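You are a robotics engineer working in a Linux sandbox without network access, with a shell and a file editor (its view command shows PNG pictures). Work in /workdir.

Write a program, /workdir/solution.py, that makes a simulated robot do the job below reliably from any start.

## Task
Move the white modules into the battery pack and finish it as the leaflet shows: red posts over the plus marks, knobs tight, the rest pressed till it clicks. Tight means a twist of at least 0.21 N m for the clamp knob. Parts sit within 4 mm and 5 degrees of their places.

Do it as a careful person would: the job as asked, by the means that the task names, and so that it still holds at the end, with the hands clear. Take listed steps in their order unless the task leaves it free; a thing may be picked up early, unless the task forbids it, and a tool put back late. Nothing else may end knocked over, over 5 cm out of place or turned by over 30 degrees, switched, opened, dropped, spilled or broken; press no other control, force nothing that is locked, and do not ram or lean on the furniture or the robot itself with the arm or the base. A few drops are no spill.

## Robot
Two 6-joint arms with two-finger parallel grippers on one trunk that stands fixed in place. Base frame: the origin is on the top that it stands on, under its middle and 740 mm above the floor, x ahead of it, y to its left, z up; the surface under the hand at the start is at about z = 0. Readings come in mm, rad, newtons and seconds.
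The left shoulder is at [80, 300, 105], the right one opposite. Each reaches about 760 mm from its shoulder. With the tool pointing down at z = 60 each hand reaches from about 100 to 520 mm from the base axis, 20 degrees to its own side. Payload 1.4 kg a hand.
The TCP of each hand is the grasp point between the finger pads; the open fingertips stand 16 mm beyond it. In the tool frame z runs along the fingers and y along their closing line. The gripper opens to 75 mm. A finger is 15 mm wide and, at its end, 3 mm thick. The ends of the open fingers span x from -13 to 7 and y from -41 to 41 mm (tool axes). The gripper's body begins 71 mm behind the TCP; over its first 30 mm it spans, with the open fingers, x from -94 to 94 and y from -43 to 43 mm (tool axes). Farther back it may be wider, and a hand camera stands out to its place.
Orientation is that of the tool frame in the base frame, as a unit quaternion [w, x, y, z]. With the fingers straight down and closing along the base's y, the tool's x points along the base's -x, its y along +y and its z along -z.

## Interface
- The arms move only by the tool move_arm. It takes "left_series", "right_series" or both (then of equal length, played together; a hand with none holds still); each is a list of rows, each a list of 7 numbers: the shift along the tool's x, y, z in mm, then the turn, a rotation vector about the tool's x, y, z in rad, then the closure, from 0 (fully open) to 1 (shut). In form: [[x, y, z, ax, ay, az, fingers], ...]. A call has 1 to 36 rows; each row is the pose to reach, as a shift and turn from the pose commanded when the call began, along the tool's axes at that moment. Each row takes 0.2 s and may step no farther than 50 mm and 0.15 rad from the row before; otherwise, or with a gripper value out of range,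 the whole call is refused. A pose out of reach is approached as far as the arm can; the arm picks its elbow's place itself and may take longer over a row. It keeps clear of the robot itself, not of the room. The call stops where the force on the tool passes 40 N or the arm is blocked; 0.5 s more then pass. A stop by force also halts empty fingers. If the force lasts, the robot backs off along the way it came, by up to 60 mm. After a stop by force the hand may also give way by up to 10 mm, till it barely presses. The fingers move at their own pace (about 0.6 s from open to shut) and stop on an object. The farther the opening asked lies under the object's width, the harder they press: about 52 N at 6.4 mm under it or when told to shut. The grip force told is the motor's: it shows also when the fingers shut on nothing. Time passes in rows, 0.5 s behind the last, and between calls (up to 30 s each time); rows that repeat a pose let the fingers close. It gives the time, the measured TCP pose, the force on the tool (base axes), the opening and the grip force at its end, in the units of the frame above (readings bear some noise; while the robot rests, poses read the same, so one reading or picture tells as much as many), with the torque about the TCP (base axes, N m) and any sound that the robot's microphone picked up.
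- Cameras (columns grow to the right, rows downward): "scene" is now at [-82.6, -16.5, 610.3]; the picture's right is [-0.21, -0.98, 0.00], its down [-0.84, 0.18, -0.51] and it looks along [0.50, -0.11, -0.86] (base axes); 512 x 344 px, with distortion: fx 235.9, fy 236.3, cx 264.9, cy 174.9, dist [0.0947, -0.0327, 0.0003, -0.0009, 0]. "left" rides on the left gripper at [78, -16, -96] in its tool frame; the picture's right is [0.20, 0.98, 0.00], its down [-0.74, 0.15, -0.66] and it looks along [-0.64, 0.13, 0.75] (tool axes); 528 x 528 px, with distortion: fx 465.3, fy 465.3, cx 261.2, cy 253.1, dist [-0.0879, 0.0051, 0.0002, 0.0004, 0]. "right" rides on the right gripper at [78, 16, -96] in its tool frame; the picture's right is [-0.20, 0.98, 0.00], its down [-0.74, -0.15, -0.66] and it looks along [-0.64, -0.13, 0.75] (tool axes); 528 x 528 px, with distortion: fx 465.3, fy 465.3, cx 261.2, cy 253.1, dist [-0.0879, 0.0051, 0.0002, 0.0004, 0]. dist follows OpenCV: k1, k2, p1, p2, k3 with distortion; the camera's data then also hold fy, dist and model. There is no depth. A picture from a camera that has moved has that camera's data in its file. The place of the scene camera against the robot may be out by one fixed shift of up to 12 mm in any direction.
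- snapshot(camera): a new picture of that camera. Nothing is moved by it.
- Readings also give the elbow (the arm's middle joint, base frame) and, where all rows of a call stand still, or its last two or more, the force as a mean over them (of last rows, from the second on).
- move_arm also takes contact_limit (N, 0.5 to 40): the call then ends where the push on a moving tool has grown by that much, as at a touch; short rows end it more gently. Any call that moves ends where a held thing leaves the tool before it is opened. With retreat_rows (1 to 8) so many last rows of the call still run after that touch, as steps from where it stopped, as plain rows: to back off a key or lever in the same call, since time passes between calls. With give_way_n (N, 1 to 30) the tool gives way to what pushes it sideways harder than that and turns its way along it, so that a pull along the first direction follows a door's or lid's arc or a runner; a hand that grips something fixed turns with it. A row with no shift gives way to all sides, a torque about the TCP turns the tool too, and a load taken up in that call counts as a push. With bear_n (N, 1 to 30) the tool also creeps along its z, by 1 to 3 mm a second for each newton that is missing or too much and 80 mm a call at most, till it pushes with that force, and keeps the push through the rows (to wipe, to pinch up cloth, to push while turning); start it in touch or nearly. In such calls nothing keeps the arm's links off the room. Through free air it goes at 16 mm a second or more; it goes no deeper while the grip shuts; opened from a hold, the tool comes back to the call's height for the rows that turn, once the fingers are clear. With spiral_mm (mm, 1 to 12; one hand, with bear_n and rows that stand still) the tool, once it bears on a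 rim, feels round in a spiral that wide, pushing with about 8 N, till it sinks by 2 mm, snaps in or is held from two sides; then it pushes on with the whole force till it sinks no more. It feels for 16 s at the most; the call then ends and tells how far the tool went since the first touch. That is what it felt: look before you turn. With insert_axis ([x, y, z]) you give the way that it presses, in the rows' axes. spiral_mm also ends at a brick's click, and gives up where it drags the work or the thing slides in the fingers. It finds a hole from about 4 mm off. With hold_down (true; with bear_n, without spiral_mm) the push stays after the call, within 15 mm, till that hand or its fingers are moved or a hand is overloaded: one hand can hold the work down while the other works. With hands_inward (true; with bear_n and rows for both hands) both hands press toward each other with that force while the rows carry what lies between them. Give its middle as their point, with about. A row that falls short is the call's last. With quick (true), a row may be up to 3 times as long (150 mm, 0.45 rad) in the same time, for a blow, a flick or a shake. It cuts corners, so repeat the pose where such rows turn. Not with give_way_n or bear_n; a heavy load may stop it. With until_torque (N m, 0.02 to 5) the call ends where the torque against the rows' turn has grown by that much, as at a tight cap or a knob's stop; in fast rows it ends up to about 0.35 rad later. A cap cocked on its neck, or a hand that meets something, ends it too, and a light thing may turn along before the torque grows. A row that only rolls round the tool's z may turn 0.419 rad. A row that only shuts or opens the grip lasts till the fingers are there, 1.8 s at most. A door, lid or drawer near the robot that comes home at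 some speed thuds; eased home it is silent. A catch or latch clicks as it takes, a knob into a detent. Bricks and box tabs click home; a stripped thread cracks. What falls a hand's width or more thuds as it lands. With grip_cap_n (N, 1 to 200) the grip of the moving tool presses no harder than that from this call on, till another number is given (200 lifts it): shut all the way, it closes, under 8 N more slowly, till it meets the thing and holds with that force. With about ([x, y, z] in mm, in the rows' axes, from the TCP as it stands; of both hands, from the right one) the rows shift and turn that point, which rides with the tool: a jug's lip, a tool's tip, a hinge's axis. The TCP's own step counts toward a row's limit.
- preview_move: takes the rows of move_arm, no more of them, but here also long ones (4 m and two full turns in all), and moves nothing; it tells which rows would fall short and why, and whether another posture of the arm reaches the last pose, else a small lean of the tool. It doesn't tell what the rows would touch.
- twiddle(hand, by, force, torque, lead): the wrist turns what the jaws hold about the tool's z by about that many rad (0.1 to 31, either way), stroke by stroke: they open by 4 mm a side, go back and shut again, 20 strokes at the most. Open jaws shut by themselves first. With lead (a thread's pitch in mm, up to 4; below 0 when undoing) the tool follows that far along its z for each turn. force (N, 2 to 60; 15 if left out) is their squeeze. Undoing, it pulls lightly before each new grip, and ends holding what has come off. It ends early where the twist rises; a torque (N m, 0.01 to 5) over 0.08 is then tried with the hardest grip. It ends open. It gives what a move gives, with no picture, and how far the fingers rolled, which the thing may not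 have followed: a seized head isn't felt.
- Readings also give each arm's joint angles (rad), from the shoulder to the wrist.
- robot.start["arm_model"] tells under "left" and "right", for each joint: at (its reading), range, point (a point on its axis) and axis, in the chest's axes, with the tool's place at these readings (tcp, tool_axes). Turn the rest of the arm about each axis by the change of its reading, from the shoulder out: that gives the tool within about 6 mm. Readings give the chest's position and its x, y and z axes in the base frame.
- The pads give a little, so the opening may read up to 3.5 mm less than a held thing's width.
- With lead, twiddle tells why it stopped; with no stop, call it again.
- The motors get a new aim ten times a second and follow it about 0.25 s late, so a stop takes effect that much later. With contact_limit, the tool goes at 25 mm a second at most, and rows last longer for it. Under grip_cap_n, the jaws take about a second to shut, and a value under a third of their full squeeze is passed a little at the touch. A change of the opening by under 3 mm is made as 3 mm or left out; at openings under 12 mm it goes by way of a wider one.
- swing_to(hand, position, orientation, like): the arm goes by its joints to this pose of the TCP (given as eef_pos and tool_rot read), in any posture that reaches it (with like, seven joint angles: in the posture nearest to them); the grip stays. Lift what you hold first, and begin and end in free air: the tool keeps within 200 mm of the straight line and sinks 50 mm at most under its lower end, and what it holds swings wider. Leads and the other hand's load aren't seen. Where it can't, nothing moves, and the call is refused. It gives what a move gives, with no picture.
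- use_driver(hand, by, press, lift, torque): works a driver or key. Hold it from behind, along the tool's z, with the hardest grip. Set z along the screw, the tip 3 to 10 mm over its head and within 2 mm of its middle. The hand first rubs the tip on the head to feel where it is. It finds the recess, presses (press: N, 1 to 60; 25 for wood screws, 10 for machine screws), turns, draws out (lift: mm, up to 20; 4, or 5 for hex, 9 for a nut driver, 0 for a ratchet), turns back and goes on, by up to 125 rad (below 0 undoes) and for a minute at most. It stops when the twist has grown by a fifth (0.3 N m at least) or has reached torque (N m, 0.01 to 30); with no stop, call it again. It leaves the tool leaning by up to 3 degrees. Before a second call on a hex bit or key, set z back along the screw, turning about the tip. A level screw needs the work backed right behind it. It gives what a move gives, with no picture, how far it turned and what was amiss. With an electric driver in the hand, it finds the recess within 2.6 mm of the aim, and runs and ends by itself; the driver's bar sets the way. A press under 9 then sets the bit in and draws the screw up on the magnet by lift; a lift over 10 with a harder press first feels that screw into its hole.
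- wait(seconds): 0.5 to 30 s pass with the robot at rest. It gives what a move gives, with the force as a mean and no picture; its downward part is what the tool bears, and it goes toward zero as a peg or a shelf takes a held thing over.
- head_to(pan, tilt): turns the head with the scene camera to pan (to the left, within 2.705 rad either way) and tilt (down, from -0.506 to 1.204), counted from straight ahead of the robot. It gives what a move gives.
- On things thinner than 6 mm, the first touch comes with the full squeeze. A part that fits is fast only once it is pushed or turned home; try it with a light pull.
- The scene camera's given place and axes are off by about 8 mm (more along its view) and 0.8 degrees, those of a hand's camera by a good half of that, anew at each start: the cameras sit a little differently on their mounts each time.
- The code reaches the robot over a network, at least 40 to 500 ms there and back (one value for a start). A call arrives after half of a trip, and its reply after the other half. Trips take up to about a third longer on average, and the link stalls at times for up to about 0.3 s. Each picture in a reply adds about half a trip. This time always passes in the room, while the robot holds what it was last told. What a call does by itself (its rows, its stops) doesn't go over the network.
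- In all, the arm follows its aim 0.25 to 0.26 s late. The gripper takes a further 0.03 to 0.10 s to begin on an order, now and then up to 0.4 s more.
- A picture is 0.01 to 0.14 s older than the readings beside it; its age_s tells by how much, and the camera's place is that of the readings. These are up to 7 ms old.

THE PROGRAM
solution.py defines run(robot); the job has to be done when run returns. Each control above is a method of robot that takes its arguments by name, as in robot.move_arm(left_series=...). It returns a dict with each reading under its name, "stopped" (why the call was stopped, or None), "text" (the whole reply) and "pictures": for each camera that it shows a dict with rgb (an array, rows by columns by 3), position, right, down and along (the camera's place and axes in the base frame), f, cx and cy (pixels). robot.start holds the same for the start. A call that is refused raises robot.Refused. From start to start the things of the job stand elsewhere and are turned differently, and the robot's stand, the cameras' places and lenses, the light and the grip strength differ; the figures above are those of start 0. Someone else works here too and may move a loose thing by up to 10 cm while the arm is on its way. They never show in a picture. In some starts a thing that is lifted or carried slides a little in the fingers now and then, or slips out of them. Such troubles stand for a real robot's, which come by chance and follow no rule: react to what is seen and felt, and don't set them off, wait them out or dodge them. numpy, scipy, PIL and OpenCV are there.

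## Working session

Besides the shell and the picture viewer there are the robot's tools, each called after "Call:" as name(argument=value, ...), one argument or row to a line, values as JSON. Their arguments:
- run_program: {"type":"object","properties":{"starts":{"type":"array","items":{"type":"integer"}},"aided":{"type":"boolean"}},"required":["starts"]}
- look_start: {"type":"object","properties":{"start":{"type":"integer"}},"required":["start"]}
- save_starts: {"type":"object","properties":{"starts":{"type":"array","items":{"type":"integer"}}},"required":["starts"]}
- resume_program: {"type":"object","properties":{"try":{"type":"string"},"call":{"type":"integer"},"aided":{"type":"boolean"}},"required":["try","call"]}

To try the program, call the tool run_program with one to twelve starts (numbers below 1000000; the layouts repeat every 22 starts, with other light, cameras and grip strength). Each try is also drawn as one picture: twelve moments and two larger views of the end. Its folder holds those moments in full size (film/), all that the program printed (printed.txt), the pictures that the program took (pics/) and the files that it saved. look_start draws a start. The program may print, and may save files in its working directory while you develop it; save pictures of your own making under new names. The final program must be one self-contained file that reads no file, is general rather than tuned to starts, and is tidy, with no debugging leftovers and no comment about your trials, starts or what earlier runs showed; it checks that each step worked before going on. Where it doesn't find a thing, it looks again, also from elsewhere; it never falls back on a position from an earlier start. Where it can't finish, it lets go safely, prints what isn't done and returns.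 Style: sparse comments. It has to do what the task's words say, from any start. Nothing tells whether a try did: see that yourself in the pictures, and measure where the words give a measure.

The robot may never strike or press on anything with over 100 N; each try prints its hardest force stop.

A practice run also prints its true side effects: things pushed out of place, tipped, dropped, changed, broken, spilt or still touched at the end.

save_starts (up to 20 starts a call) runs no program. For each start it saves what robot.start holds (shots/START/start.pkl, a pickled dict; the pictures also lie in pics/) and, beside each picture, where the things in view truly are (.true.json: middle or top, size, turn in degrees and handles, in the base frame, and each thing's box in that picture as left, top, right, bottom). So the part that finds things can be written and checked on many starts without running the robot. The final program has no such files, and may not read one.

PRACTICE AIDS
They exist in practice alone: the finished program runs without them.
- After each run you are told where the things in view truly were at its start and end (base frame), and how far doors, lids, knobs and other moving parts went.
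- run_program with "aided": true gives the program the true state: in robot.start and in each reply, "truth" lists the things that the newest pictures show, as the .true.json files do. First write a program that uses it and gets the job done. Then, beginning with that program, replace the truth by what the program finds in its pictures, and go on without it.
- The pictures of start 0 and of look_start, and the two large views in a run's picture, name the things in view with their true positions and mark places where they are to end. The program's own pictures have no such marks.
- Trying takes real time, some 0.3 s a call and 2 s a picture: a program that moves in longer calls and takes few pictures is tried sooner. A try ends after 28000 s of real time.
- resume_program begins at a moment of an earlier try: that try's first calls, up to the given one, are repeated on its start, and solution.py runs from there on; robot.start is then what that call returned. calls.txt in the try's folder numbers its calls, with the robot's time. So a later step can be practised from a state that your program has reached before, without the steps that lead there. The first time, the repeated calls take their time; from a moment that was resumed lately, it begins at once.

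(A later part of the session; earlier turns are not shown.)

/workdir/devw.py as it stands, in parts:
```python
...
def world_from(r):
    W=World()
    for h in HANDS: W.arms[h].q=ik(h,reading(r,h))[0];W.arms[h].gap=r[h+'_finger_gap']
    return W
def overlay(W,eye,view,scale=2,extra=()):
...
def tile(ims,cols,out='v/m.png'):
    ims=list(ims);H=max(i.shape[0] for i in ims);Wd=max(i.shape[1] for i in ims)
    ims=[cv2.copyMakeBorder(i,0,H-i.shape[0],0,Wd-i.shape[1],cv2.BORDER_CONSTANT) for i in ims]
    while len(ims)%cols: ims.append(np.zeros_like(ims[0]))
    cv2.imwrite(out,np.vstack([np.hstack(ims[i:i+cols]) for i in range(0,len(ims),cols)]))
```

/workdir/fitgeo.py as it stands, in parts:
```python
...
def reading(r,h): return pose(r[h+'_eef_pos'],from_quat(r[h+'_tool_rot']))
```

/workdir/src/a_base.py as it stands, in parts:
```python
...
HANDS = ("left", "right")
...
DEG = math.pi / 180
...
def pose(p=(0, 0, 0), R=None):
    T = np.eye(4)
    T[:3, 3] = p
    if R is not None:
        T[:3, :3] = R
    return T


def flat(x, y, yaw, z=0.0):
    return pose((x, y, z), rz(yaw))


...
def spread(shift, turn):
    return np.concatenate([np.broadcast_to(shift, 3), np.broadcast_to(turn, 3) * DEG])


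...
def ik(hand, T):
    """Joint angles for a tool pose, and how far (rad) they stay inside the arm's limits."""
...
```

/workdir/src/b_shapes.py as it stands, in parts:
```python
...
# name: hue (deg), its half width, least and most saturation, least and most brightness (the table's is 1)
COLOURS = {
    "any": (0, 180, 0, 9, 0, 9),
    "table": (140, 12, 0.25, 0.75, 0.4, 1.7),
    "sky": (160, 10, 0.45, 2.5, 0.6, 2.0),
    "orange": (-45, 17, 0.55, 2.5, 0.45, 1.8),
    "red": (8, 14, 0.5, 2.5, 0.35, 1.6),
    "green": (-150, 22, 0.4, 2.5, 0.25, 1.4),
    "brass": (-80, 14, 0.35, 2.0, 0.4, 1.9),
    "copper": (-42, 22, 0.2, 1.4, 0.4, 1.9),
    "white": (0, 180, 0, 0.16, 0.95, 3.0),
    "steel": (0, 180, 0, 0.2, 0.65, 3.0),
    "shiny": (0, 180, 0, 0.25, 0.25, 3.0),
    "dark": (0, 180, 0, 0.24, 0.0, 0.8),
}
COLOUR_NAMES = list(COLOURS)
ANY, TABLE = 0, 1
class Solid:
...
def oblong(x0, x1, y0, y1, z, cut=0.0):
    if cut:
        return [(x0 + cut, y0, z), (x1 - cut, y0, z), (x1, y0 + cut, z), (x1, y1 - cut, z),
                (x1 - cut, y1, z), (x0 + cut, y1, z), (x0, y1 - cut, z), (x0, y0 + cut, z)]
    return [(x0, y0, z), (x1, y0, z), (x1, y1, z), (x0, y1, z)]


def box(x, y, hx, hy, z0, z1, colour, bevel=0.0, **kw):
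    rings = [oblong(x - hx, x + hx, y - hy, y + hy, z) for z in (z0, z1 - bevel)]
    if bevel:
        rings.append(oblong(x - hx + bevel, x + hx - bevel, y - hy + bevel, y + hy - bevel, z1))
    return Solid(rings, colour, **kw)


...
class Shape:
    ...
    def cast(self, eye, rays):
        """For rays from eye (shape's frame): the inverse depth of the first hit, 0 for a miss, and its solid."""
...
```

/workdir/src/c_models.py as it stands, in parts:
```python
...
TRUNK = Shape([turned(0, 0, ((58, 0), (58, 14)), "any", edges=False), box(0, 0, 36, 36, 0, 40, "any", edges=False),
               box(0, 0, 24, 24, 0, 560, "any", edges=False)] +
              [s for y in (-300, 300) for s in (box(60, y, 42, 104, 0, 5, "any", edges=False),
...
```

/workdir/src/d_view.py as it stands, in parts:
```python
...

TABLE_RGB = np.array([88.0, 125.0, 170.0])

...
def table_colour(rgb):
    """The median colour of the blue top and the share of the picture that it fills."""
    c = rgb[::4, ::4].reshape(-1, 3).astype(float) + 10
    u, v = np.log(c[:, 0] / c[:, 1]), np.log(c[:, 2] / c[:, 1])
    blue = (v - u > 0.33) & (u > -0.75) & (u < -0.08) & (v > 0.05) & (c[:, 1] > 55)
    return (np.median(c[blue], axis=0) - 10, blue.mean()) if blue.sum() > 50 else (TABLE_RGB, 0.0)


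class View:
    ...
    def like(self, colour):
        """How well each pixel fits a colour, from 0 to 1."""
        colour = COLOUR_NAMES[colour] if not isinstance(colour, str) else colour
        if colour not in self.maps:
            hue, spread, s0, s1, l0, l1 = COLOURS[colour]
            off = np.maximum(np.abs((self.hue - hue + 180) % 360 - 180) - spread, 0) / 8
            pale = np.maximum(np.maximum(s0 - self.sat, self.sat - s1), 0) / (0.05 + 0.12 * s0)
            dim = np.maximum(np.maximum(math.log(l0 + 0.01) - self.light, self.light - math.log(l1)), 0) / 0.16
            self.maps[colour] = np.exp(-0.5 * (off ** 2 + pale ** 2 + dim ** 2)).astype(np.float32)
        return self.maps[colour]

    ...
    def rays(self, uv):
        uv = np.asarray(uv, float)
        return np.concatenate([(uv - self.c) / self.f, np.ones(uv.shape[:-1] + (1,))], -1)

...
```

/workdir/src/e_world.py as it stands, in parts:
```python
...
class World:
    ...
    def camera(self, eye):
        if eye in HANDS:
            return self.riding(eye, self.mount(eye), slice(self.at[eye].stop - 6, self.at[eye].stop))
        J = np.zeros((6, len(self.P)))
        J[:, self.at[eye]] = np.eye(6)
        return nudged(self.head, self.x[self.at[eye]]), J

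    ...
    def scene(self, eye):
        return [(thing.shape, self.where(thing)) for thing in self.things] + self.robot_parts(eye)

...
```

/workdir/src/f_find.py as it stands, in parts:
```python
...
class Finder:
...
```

View /workdir/v/m.png

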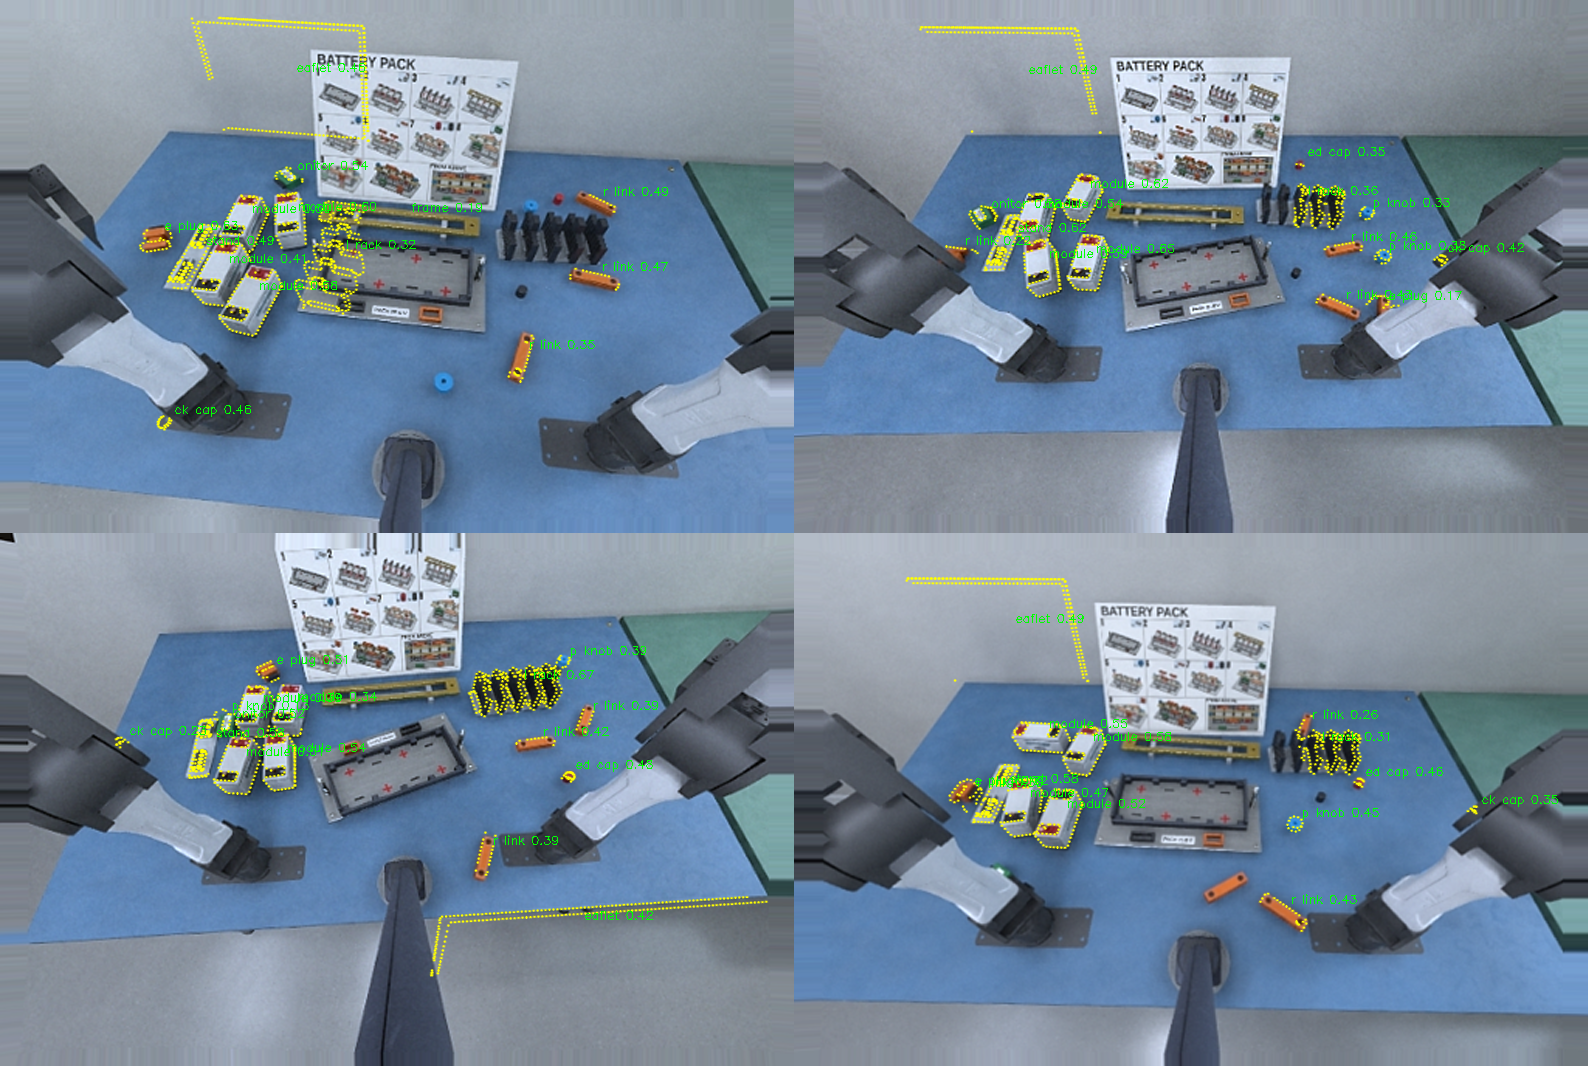

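```bash
cd /workdir && cat >> devw.py <<'E'
KN={'pack chassis':CHASSIS,'pack module':MODULE,'cooling spacer':SPACER,'clamp frame':FRAME,'clamp knob':KNOB,'busbar link':LINK}
def truth_pose(t):
    T=flat(*t['centre'][:2],t['yaw']*DEG,t['foot_top_z'][0])
    return T@pose((0,24,0)) if t['name']=='pack chassis' else T
def load_truth(s):
    out={}
    for c in ('scene','left','right'):
        d=json.load(open(f'shots/{s}/pics/000_{c}.true.json'))
        for t in d if isinstance(d,list) else d.get('things',d): out[tuple(t['centre'])]=t
    return list(out.values())
def add_truth(W,truth,sd=spread((0.4,0.4,0.1),(0.1,0.1,0.4))):
    for t in truth:
        if t['name'] in KN: W.add(KN[t['name']],truth_pose(t),sd)
E
cat > t13.py <<'E'
exec(open('devw.py').read())
import collections
D=collections.defaultdict(list);ims=[]
def gather(W,eye,v,tag):
    C=W.camera(eye)[0];sc=W.scene(eye);st=1 if eye=='scene' else 2
    uv=np.stack(np.meshgrid(np.arange(0,v.w,st),np.arange(0,v.h,st)),-1)
    near,col,which=(a.reshape(uv.shape[:2]) for a in cast(v.rays(uv).reshape(-1,3),C,sc))
    lab=(which*20+col+20).astype(np.float32);k=np.ones((3,3),np.uint8)
    ok=(cv2.dilate(lab,k)==cv2.erode(lab,k))&(v.valid[::st,::st]>0)
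    P=C[:3,3]+(v.rays(uv)@C[:3,:3].T)/np.maximum(near,1e-6)[...,None]
    F=np.stack([v.hue,v.sat,np.exp(v.light)],-1)[::st,::st]
    for i,t in enumerate(W.things):
        for c in np.unique(t.shape.colours):
            m=ok&(which==i)&(col==c)
            if c and m.sum()>=2 and getattr(t,'ok',0): D[eye=='scene',t.kind.name,COLOUR_NAMES[c]].append(F[m][np.random.randint(0,m.sum(),60)])
    m=ok&(which<0)&(P[...,0]>0)&(P[...,0]<520)&(np.abs(P[...,1])<600)
    D[eye=='scene','table','table'].append(F[m][np.random.randint(0,m.sum(),600)])
for s in range(20):
    d=pickle.load(open(f'shots/{s}/start.pkl','rb'));W=world_from(d);add_truth(W,load_truth(s))
    v=View(d['pictures']['scene']);W.aim('scene',v);qs=[]
    for rnd in range(2):
      for t in W.things:
        q=W.fit('scene',v,t,least=0.3);qs.append(q and round(q,2));t.ok=1
    print(s,qs[:16],W.x[72:75],W.x[75:]/DEG)
    gather(W,'scene',v,s)
    if s in (1,6,8,12): ims.append(overlay(W,'scene',v,1.55))
for s in (3,5,10,17):
    st,calls=pickle.load(open(f'runs/005_start{s}/log.pkl','rb'));W=world_from(st);add_truth(W,load_truth(s));qs=[];t0=time.time()
    for n,kw,r,note in calls:
        if note and note[0] in('chassis','finger'):
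            h=kw['camera'];v=View(r['pictures'][h],table_colour(st['pictures'][h]['rgb'])[0])
            for k in HANDS: W.arms[k].q=ik(k,reading(note[2][k],k))[0];W.arms[k].gap=note[2][k][k+'_finger_gap']
            W.aim(h,v);W.arms[h].way=np.tanh((ik(h,note[1][h])[0]-W.arms[h].q)/0.003)
            if note[0]=='finger':
                if W.arms[h].gap>10: qs.append(('f',round(W.fit(h,v,None,least=0.3),2)))
                continue
            for t in W.things:
                q=W.fit(h,v,t,least=0.3);t.ok=q and q>0.3
                if t.kind is CHASSIS: qs.append((q and round(q,2),round(W.last_fit['surprise'])))
            gather(W,h,v,s)
    print(s,time.time()-t0,qs)
pickle.dump(dict(D),open('colours.pkl','wb'))
tile(ims,2)
E
cat > t14.py <<'E'
exec(open('devw.py').read())
D=pickle.load(open('colours.pkl','rb'))
for k in sorted(D,key=lambda k:(k[2],k[1],k[0])):
    F=np.vstack(D[k]);h0=COLOURS[k[2]][0];F[:,0]=(F[:,0]-h0+180)%360-180+h0;P=np.percentile(F,[4,15,50,85,96],axis=0)
    print(k,len(D[k]),'hue',P[:,0].round(),'sat',P[:,1],'light',P[:,2])
E
python t13.py && python t14.py
```

```text
0 [0.73, 0.76, 0.73, None, None, 0.62, 0.55, 0.64, 0.61, 0.61, 0.7, 0.64, None, 0.65, 0.56, 0.74] [-22.4   -1.3    5.14] [-0.48 -0.08 -0.34]
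1 [0.75, None, None, 0.71, None, 0.68, 0.62, 0.63, 0.62, 0.64, 0.59, None, None, 0.46, 0.63, 0.67] [  0.49 -18.73  -1.79] [-0.55  0.04  0.75]
2 [0.7, None, 0.68, None, 0.61, None, None, None, None, 0.7, None, 0.74, None, None, 0.51, 0.7] [-9.38 -2.47 -0.06] [-0.62  0.76 -0.19]
3 [None, 0.76, 0.6, 0.76, 0.55, None, None, 0.65, 0.63, 0.69, None, None, None, 0.73, None, 0.58] [  7.3  -10.85 -11.53] [-0.63 -0.38 -0.53]
4 [0.75, 0.75, 0.66, None, 0.58, 0.6, 0.57, 0.53, 0.48, None, 0.66, 0.55, None, 0.64, None, 0.75] [-5.02 -4.99 -8.26] [-0.07  0.1   0.52]
5 [0.78, 0.77, 0.48, 0.64, 0.68, 0.57, 0.65, 0.64, 0.62, 0.71, 0.7, None, 0.67, None, 0.79, 0.78] [-7.97 -1.38  4.55] [-0.73  0.6  -0.19]
6 [0.73, 0.65, None, 0.45, 0.7, None, None, None, None, None, 0.65, None, None, 0.48, None, None] [-0.64 -5.39 -1.68] [ 0.86  0.47 -0.59]
7 [0.74, None, 0.68, 0.66, None, None, None, None, None, None, 0.65, None, 0.73, None, None, None] [  9.89   2.48 -10.23] [-0.81  0.06 -0.02]
8 [0.7, 0.74, 0.72, None, 0.72, 0.58, 0.53, 0.58, 0.55, None, 0.64, None, None, None, None, 0.72] [-10.12 -11.98  -7.21] [-0.89  0.41 -0.1 ]
9 [0.76, 0.57, None, 0.74, None, None, None, 0.61, 0.61, 0.64, 0.57, 0.55, None, 0.67, 0.59, 0.54] [-7.06  1.48  8.99] [-0.61  0.25 -0.44]
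10 [0.79, 0.69, 0.33, 0.68, 0.57, 0.64, 0.64, 0.63, 0.67, 0.66, None, None, 0.48, 0.7, 0.78, 0.7] [-15.13   2.65  -7.48] [-0.31  0.74  0.2 ]
11 [0.75, 0.76, 0.51, 0.73, None, None, 0.54, 0.65, 0.62, 0.71, 0.58, 0.64, None, None, 0.41, None] [-12.96  -1.29  11.19] [ 0.01  0.04 -0.26]
12 [0.77, None, None, 0.78, 0.76, 0.68, 0.68, 0.7, 0.69, 0.69, 0.72, None, 0.71, None, 0.67, 0.57] [-3.45 11.29  1.17] [ 0.79  0.62 -0.68]
13 [0.74, 0.7, 0.76, 0.77, 0.73, None, None, None, 0.73, 0.69, 0.61, None, None, 0.7, None, 0.66] [-2.72 -5.39 -2.41] [-0.14  0.26  0.41]
14 [0.73, 0.75, 0.65, None, None, None, None, None, None, None, 0.68, None, None, None, 0.67, None] [ 7.29 -6.79  1.58] [-0.1  -0.33 -0.24]
15 [0.71, 0.66, 0.69, None, None, 0.57, None, None, None, None, 0.64, None, None, None, 0.41, None] [ -1.77  10.68 -13.34] [-0.32 -0.12 -0.06]
16 [0.76, None, None, 0.75, None, None, None, None, None, None, 0.43, None, None, None, None, None] [ 10.54 -10.02   7.14] [-0.75 -0.01 -0.64]
17 [0.73, 0.71, 0.62, 0.71, 0.76, 0.63, 0.51, 0.51, 0.57, 0.57, None, 0.51, None, None, 0.39, None] [-10.56  -3.64   1.95] [-0.87  0.22  0.55]
18 [0.72, None, None, None, None, 0.64, 0.64, 0.64, 0.66, 0.63, 0.62, 0.63, None, None, 0.63, 0.66] [ 7.96 -2.41 -2.21] [-0.16  0.03  0.5 ]
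19 [0.72, 0.69, 0.72, None, None, None, None, None, None, 0.67, None, 0.75, 0.63, 0.29, None, 0.72] [-11.04   0.72   2.55] [-0.51 -0.27  0.97]
3 23.61355233192444 [('f', 0.81), ('f', 0.83), ('f', 0.78), ('f', 0.79), ('f', 0.81), ('f', 0.79), ('f', 0.8), ('f', 0.82), ('f', 0.76), ('f', 0.79), (0.73, 3), (0.72, 3), (0.64, 2), (0.66, 3), (0.75, 4), (0.69, 2), (0.75, 6), (0.74, 3), (0.72, 0), (0.74, 2), (0.74, 3), (0.74, 5), (0.74, 5), (0.74, 2), (0.66, 1), (0.75, 3), (0.7, 2), (0.68, 1), (0.72, 17), (0.73, 9), (0.75, 3), (0.74, 5), (0.77, 5), (0.72, 3), (0.63, 3), (0.65, 3), (0.64, 9), (0.62, 3), (0.66, 16), (0.58, 4), (0.69, 9), (0.65, 4), (0.67, 1), (0.67, 14), (0.65, 1), (0.6, 2), (0.62, 17), (0.61, 11), (0.61, 2), (0.66, 4), (0.65, 3), (0.63, 4), (0.66, 6), (0.57, 4), (0.64, 1), (0.67, 3), (0.61, 1), (0.69, 1)]
5 23.440582036972046 [('f', 0.82), ('f', 0.83), ('f', 0.8), ('f', 0.79), ('f', 0.83), ('f', 0.81), ('f', 0.82), ('f', 0.81), ('f', 0.77), ('f', 0.81), (0.71, 2), (0.67, 4), (0.75, 6), (0.64, 13), (0.63, 8), (0.74, 2), (0.76, 2), (0.74, 3), (0.68, 2), (0.73, 4), (0.72, 3), (0.67, 7), (0.76, 6), (0.67, 3), (0.73, 1), (0.72, 2), (0.74, 7), (0.71, 3), (0.72, 1), (0.79, 2), (0.73, 3), (0.73, 2), (0.73, 10), (0.7, 5), (0.71, 2), (0.7, 4), (0.68, 3), (0.72, 2), (0.73, 2), (0.69, 3), (0.68, 5), (0.73, 6), (0.69, 3), (0.66, 0), (0.69, 3), (0.7, 4), (0.75, 1), (0.72, 7), (0.67, 1), (0.72, 8), (0.64, 2), (0.67, 1), (0.67, 1), (0.67, 2), (0.72, 1), (0.68, 2), (0.7, 2), (0.66, 6)]
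10 24.748056888580322 [('f', 0.83), ('f', 0.85), ('f', 0.83), ('f', 0.79), ('f', 0.83), ('f', 0.8), ('f', 0.81), ('f', 0.8), ('f', 0.78), ('f', 0.8), (0.71, 2), (0.73, 3), (0.72, 2), (0.7, 2), (0.7, 6), (0.71, 6), (0.72, 3), (0.77, 6), (0.77, 3), (0.71, 3), (0.7, 2), (0.68, 1), (0.73, 2), (0.66, 9), (0.75, 6), (0.74, 6), (0.77, 3), (0.75, 1), (0.69, 2), (0.76, 4), (0.74, 0), (0.75, 6), (0.69, 8), (0.74, 2), (0.68, 6), (0.66, 1), (0.63, 6), (0.65, 3), (0.63, 2), (0.66, 6), (0.74, 6), (0.63, 2), (0.57, 6), (0.63, 2), (0.65, 3), (0.71, 5), (0.64, 2), (0.67, 3), (0.68, 2), (0.68, 3), (0.66, 2), (0.66, 4), (0.69, 1), (0.63, 2), (0.68, 13), (0.72, 11), (0.69, 2), (0.67, 7)]
17 25.92707395553589 [('f', 0.82), ('f', 0.83), ('f', 0.84), ('f', 0.78), ('f', 0.82), ('f', 0.8), ('f', 0.8), ('f', 0.79), ('f', 0.76), ('f', 0.79), (0.72, 1), (0.76, 1), (0.71, 4), (0.75, 1), (0.71, 9), (0.72, 1), (0.79, 3), (0.72, 3), (0.76, 15), (0.76, 1), (0.73, 3), (0.68, 3), (0.69, 11), (0.68, 5), (0.74, 2), (0.75, 6), (0.72, 1), (0.69, 5), (0.75, 3), (0.75, 2), (0.71, 1), (0.72, 4), (0.72, 4), (0.65, 2), (0.66, 3), (0.72, 1), (0.69, 1), (0.74, 4), (0.7, 1), (0.67, 7), (0.67, 3), (0.71, 6), (0.72, 4), (0.74, 6), (0.72, 3), (0.71, 3), (0.66, 11), (0.73, 5), (0.72, 2), (0.71, 1), (0.72, 3), (0.71, 2), (0.68, 2), (0.58, 18), (0.68, 3), (0.71, 2), (0.72, 1), (0.73, 5)]
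(False, 'clamp frame', 'brass') 147 hue [-106.  -90.  -80.  -77.  -76.] sat [0.36 0.42 0.53 0.6  0.64] light [0.48 0.59 0.83 1.03 1.16]
(True, 'clamp frame', 'brass') 17 hue [-87. -84. -81. -79. -78.] sat [0.29 0.33 0.39 0.49 0.57] light [0.67 0.73 0.82 0.91 0.97]
(False, 'module', 'copper') 107 hue [-40. -37. -32. -26. -19.] sat [0.21 0.31 0.42 0.52 0.61] light [0.4  0.49 0.62 0.86 1.16]
(True, 'module', 'copper') 7 hue [-34. -25. -21. -13. -12.] sat [0.17 0.2  0.24 0.37 0.62] light [0.34 0.46 0.76 0.98 1.12]
(False, 'busbar link', 'dark') 17 hue [ 80. 100. 116. 124. 134.] sat [0.1  0.11 0.13 0.15 0.16] light [0.45 0.52 0.73 1.14 1.46]
(True, 'busbar link', 'dark') 12 hue [-36. -33. -23. -10.   1.] sat [0.12 0.22 0.42 0.63 0.69] light [0.42 0.45 0.51 0.74 0.85]
(False, 'chassis', 'dark') 192 hue [104. 112. 120. 127. 135.] sat [0.11 0.14 0.18 0.2  0.22] light [0.25 0.32 0.48 0.69 0.82]
(True, 'chassis', 'dark') 19 hue [109. 115. 122. 128. 132.] sat [0.13 0.15 0.18 0.22 0.26] light [0.3  0.36 0.47 0.61 0.68]
(False, 'cooling spacer', 'dark') 175 hue [ 95. 107. 121. 133. 143.] sat [0.11 0.14 0.19 0.25 0.31] light [0.18 0.23 0.32 0.46 0.96]
(True, 'cooling spacer', 'dark') 56 hue [106. 115. 124. 132. 139.] sat [0.12 0.15 0.2  0.28 0.33] light [0.18 0.24 0.32 0.43 0.52]
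(False, 'module', 'dark') 108 hue [ 92. 103. 115. 123. 131.] sat [0.06 0.08 0.11 0.13 0.16] light [0.25 0.33 0.46 0.63 0.95]
(True, 'module', 'dark') 35 hue [ 91. 106. 118. 128. 134.] sat [0.07 0.09 0.12 0.15 0.17] light [0.33 0.37 0.49 0.63 0.88]
(False, 'busbar link', 'orange') 32 hue [-48. -44. -38. -30. -18.] sat [0.36 0.54 0.7  0.82 0.92] light [0.44 0.51 0.69 1.18 1.55]
(True, 'busbar link', 'orange') 39 hue [-48. -46. -41. -33. -26.] sat [0.41 0.55 0.68 0.78 0.85] light [0.51 0.62 0.93 1.08 1.18]
(False, 'chassis', 'orange') 155 hue [-50. -47. -42. -33. -24.] sat [0.46 0.6  0.75 0.89 1.04] light [0.35 0.43 0.7  1.07 1.24]
(True, 'chassis', 'orange') 12 hue [-43. -39. -35. -29. -22.] sat [0.43 0.46 0.53 0.65 0.76] light [0.59 0.66 0.78 0.85 0.91]
(False, 'chassis', 'red') 192 hue [ 6.  7.  8. 10. 12.] sat [0.53 0.69 0.93 1.03 1.09] light [0.57 0.65 0.76 0.92 1.13]
(False, 'module', 'red') 80 hue [ 4.  5.  7. 13. 23.] sat [0.2  0.37 0.76 1.02 1.29] light [0.41 0.53 0.73 1.07 1.3 ]
(True, 'module', 'red') 31 hue [ 4.  6.  9. 12. 17.] sat [0.35 0.48 0.78 0.98 1.07] light [0.5  0.57 0.73 0.91 1.17]
(False, 'chassis', 'shiny') 175 hue [ 40. 111. 131. 144. 160.] sat [0.02 0.04 0.08 0.19 0.36] light [0.26 0.44 0.68 1.07 1.77]
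(True, 'chassis', 'shiny') 19 hue [123. 128. 134. 140. 146.] sat [0.08 0.1  0.14 0.22 0.26] light [0.3  0.41 0.64 0.91 1.1 ]
(False, 'clamp knob', 'shiny') 21 hue [138. 144. 148. 152. 154.] sat [0.12 0.19 0.33 0.39 0.42] light [0.45 0.49 0.58 0.74 0.79]
(False, 'clamp knob', 'sky') 26 hue [141. 150. 155. 157. 158.] sat [0.43 0.8  1.07 1.22 1.29] light [0.63 0.71 0.87 1.19 1.63]
(True, 'clamp knob', 'sky') 11 hue [151. 152. 154. 156. 156.] sat [0.83 0.86 0.97 1.05 1.11] light [0.65 0.78 1.05 1.14 1.22]
(False, 'chassis', 'steel') 192 hue [111. 117. 126. 136. 143.] sat [0.04 0.06 0.09 0.11 0.12] light [0.69 0.88 1.13 1.66 2.19]
(True, 'chassis', 'steel') 20 hue [117. 125. 132. 137. 141.] sat [0.07 0.07 0.09 0.11 0.12] light [0.76 0.84 0.95 1.1  1.23]
(False, 'table', 'table') 192 hue [132. 135. 137. 139. 141.] sat [0.32 0.37 0.41 0.44 0.46] light [0.56 0.74 0.94 1.14 1.32]
(True, 'table', 'table') 20 hue [134. 136. 138. 140. 141.] sat [0.3  0.4  0.43 0.45 0.47] light [0.67 0.86 1.   1.09 1.16]
(False, 'module', 'white') 194 hue [119. 124. 131. 138. 147.] sat [0.08 0.1  0.12 0.15 0.25] light [0.5  0.74 1.03 1.42 1.75]
(True, 'module', 'white') 52 hue [118. 124. 130. 137. 143.] sat [0.09 0.11 0.13 0.16 0.18] light [0.69 0.83 1.11 1.61 1.79]
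```

View /workdir/v/m.png

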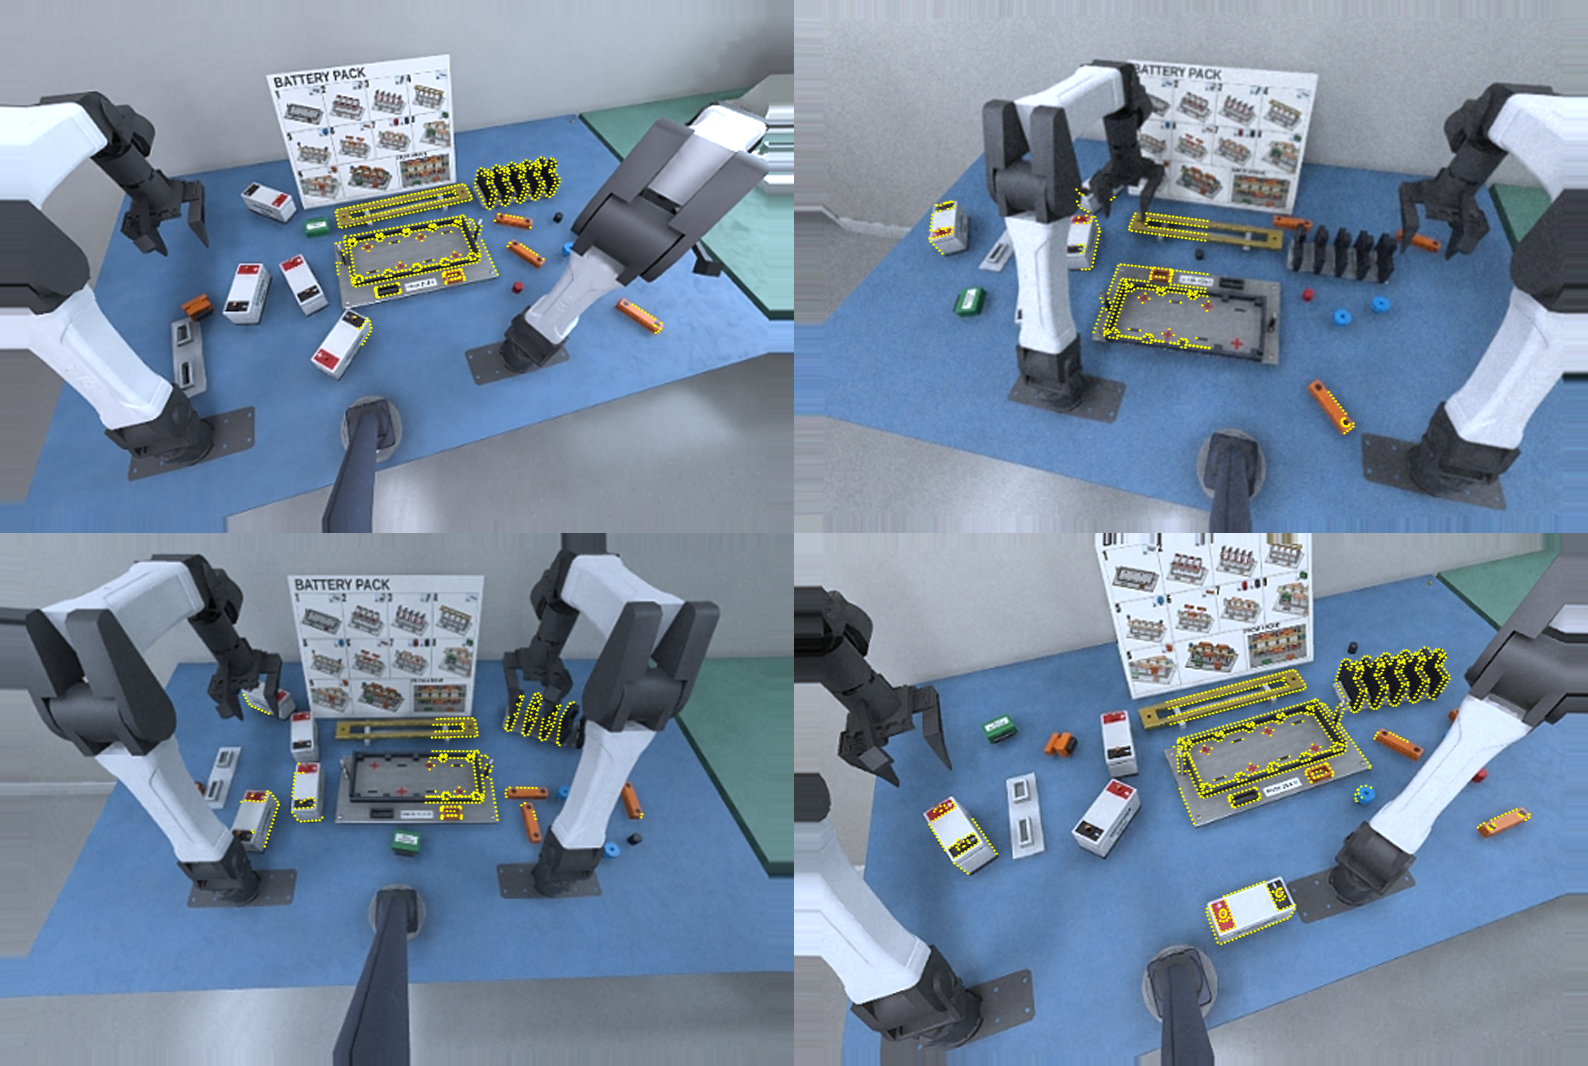

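```bash
cd /workdir && python - <<'E'
s=open('src/d_view.py').read()
s=s.replace("np.array([88.0, 125.0, 170.0])","np.array([94.0, 125.0, 155.0])")
s=s.replace("blue = (v - u > 0.33) & (u > -0.75) & (u < -0.08) & (v > 0.05) & (c[:, 1] > 55)","blue = (v - u > 0.3) & (u > -0.75) & (u < -0.08) & (v > 0.05) & (c[:, 1] > 55)")
s=s.replace("/ 8\n            pale","/ 7\n            pale").replace("/ (0.05 + 0.12 * s0)","/ (0.035 + 0.15 * s0)")
s=s.replace("self.light - math.log(l1)), 0) / 0.16","self.light - math.log(l1)), 0) / 0.18")
open('src/d_view.py','w').write(s)
s=open('src/b_shapes.py').read()
a=s.index('COLOURS = {');b=s.index('COLOUR_NAMES')
s=s[:a]+'''COLOURS = {
    "any": (0, 180, 0, 9, 0, 9),
    "table": (141, 9, 0.23, 0.46, 0.5, 1.7),
    "sky": (158, 8, 0.62, 2.5, 0.55, 2.0),
    "orange": (-41, 13, 0.55, 2.5, 0.4, 1.9),
    "red": (3, 10, 0.5, 2.5, 0.4, 1.6),
    "green": (-135, 20, 0.38, 2.5, 0.25, 1.4),
    "brass": (-78, 10, 0.38, 1.2, 0.45, 1.9),
    "copper": (-36, 14, 0.28, 1.0, 0.35, 1.9),
    "white": (0, 180, 0, 0.09, 0.7, 3.0),
    "steel": (0, 180, 0, 0.08, 0.7, 3.0),
    "shiny": (0, 180, 0, 0.18, 0.25, 3.0),
    "dark": (0, 180, 0, 0.17, 0.0, 0.68),
}
'''+s[b:]
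open('src/b_shapes.py','w').write(s)
s=open('src/c_models.py').read()
s=s.replace('box(0, 0, 24, 24, 0, 560, "any", edges=False)]','Solid([oblong(-26, 26, -26, 26, 0), oblong(-186, -134, -26, 26, 560)], "any", edges=False)]')
open('src/c_models.py','w').write(s)
s=open('t13.py').read()
s=s.replace("if s in (1,6,8,12): ims.append(overlay(W,'scene',v,1.55))","""if s in (1,6,8,12):
        im=overlay(W,'scene',v,1.55);F=Finder(W,'scene',v);m=cv2.resize((F.known>=0).astype(np.uint8),None,fx=1.55,fy=1.55,interpolation=0)
        cv2.drawContours(im,cv2.findContours(m,cv2.RETR_LIST,cv2.CHAIN_APPROX_NONE)[0],-1,(255,0,255));ims.append(im)""").replace("for s in (3,5,10,17):","for s in (3,10):").replace("print(s,qs[:16],W.x[72:75],W.x[75:]/DEG)","").replace("print(s,time.time()-t0,qs)","print(np.mean([q[0] for q in qs if q[0]!='f']))")
open('t13.py','w').write(s)
E
python t13.py && python t14.py
```

```text
0.6525
0.6720833333333333
(False, 'clamp frame', 'brass') 77 hue [-94. -83. -76. -74. -73.] sat [0.41 0.5  0.61 0.67 0.71] light [0.5  0.63 0.85 1.12 1.23]
(True, 'clamp frame', 'brass') 20 hue [-80. -78. -76. -75. -74.] sat [0.38 0.42 0.47 0.58 0.65] light [0.69 0.78 0.86 0.93 0.99]
(False, 'module', 'copper') 56 hue [-41. -39. -35. -29. -10.] sat [0.21 0.36 0.47 0.57 0.69] light [0.42 0.5  0.63 0.92 1.23]
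(True, 'module', 'copper') 8 hue [-38. -36. -31. -16. -15.] sat [0.26 0.3  0.39 0.7  0.71] light [0.35 0.48 0.85 1.03 1.12]
(False, 'busbar link', 'dark') 4 hue [-29.   6.  66. 102. 123.] sat [0.01 0.01 0.04 0.05 0.07] light [0.73 0.73 1.14 1.51 1.52]
(True, 'busbar link', 'dark') 23 hue [-38. -36. -32. -26. -20.] sat [0.25 0.35 0.55 0.72 0.82] light [0.43 0.46 0.53 0.63 0.8 ]
(False, 'chassis', 'dark') 96 hue [ 74.  99. 115. 129. 144.] sat [0.03 0.06 0.08 0.11 0.13] light [0.26 0.34 0.49 0.73 0.87]
(True, 'chassis', 'dark') 20 hue [ 88. 106. 120. 132. 141.] sat [0.04 0.06 0.09 0.14 0.17] light [0.3  0.35 0.48 0.62 0.68]
(False, 'cooling spacer', 'dark') 80 hue [ 57.  88. 117. 141. 158.] sat [0.03 0.05 0.11 0.16 0.21] light [0.2  0.26 0.34 0.53 1.13]
(True, 'cooling spacer', 'dark') 98 hue [ 83. 106. 126. 138. 150.] sat [0.04 0.06 0.11 0.19 0.25] light [0.2  0.26 0.34 0.44 0.51]
(False, 'module', 'dark') 54 hue [-43. -21.  54. 113. 140.] sat [0.01 0.01 0.03 0.05 0.08] light [0.29 0.37 0.5  0.72 1.02]
(True, 'module', 'dark') 48 hue [-55.  18.  89. 134. 160.] sat [0.01 0.02 0.04 0.06 0.08] light [0.34 0.38 0.5  0.71 0.93]
(False, 'busbar link', 'orange') 15 hue [-47. -44. -40. -34. -28.] sat [0.37 0.6  0.8  0.88 0.94] light [0.47 0.57 0.68 1.25 1.81]
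(True, 'busbar link', 'orange') 55 hue [-49. -47. -44. -37. -31.] sat [0.51 0.66 0.81 0.91 0.96] light [0.53 0.65 0.98 1.08 1.19]
(False, 'chassis', 'orange') 78 hue [-50. -47. -43. -36. -30.] sat [0.58 0.69 0.82 0.95 1.08] light [0.38 0.46 0.76 1.14 1.32]
(True, 'chassis', 'orange') 20 hue [-44. -42. -38. -35. -32.] sat [0.51 0.55 0.63 0.75 0.85] light [0.57 0.66 0.79 0.88 0.94]
(False, 'chassis', 'red') 96 hue [1. 1. 3. 4. 5.] sat [0.56 0.69 0.94 1.05 1.11] light [0.59 0.66 0.82 0.99 1.24]
(False, 'module', 'red') 43 hue [-2. -1.  1.  3.  4.] sat [0.24 0.42 0.75 1.   1.17] light [0.49 0.57 0.76 1.12 1.48]
(True, 'module', 'red') 49 hue [-1.  1.  2.  4.  5.] sat [0.39 0.5  0.83 1.03 1.12] light [0.55 0.62 0.77 0.98 1.2 ]
(False, 'chassis', 'shiny') 89 hue [-149.  -86.  -36.  147.  159.] sat [0.01 0.02 0.04 0.12 0.28] light [0.26 0.43 0.68 1.04 1.67]
(True, 'chassis', 'shiny') 20 hue [-174. -131.  141.  163.  174.] sat [0.01 0.02 0.04 0.1  0.15] light [0.31 0.43 0.69 0.95 1.19]
(False, 'clamp knob', 'shiny') 10 hue [150. 152. 159. 164. 166.] sat [0.1  0.12 0.22 0.3  0.32] light [0.51 0.55 0.65 0.77 0.8 ]
(False, 'clamp knob', 'sky') 12 hue [153. 156. 158. 160. 161.] sat [0.7  0.77 0.96 1.1  1.19] light [0.69 0.77 0.96 1.36 1.45]
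(True, 'clamp knob', 'sky') 28 hue [155. 156. 158. 159. 160.] sat [0.76 0.8  0.9  0.99 1.07] light [0.65 0.77 0.98 1.09 1.14]
(False, 'chassis', 'steel') 96 hue [-142.  -99.  -58.   95.  152.] sat [0.   0.01 0.02 0.03 0.05] light [0.68 0.88 1.21 1.69 2.25]
(True, 'chassis', 'steel') 20 hue [-149. -116.  -85.  -47.   -9.] sat [0.01 0.01 0.02 0.04 0.05] light [0.78 0.87 0.99 1.11 1.34]
(False, 'table', 'table') 96 hue [135. 138. 141. 144. 146.] sat [0.21 0.28 0.31 0.34 0.36] light [0.53 0.71 0.93 1.21 1.37]
(True, 'table', 'table') 20 hue [139. 140. 143. 145. 150.] sat [0.23 0.3  0.33 0.35 0.37] light [0.65 0.82 0.98 1.07 1.14]
(False, 'module', 'white') 100 hue [-175. -152.  139.  164.  175.] sat [0.01 0.01 0.03 0.05 0.16] light [0.48 0.72 0.99 1.45 1.84]
(True, 'module', 'white') 65 hue [-167. -100.  140.  160.  172.] sat [0.01 0.01 0.03 0.06 0.09] light [0.7  0.84 1.17 1.7  1.8 ]
```

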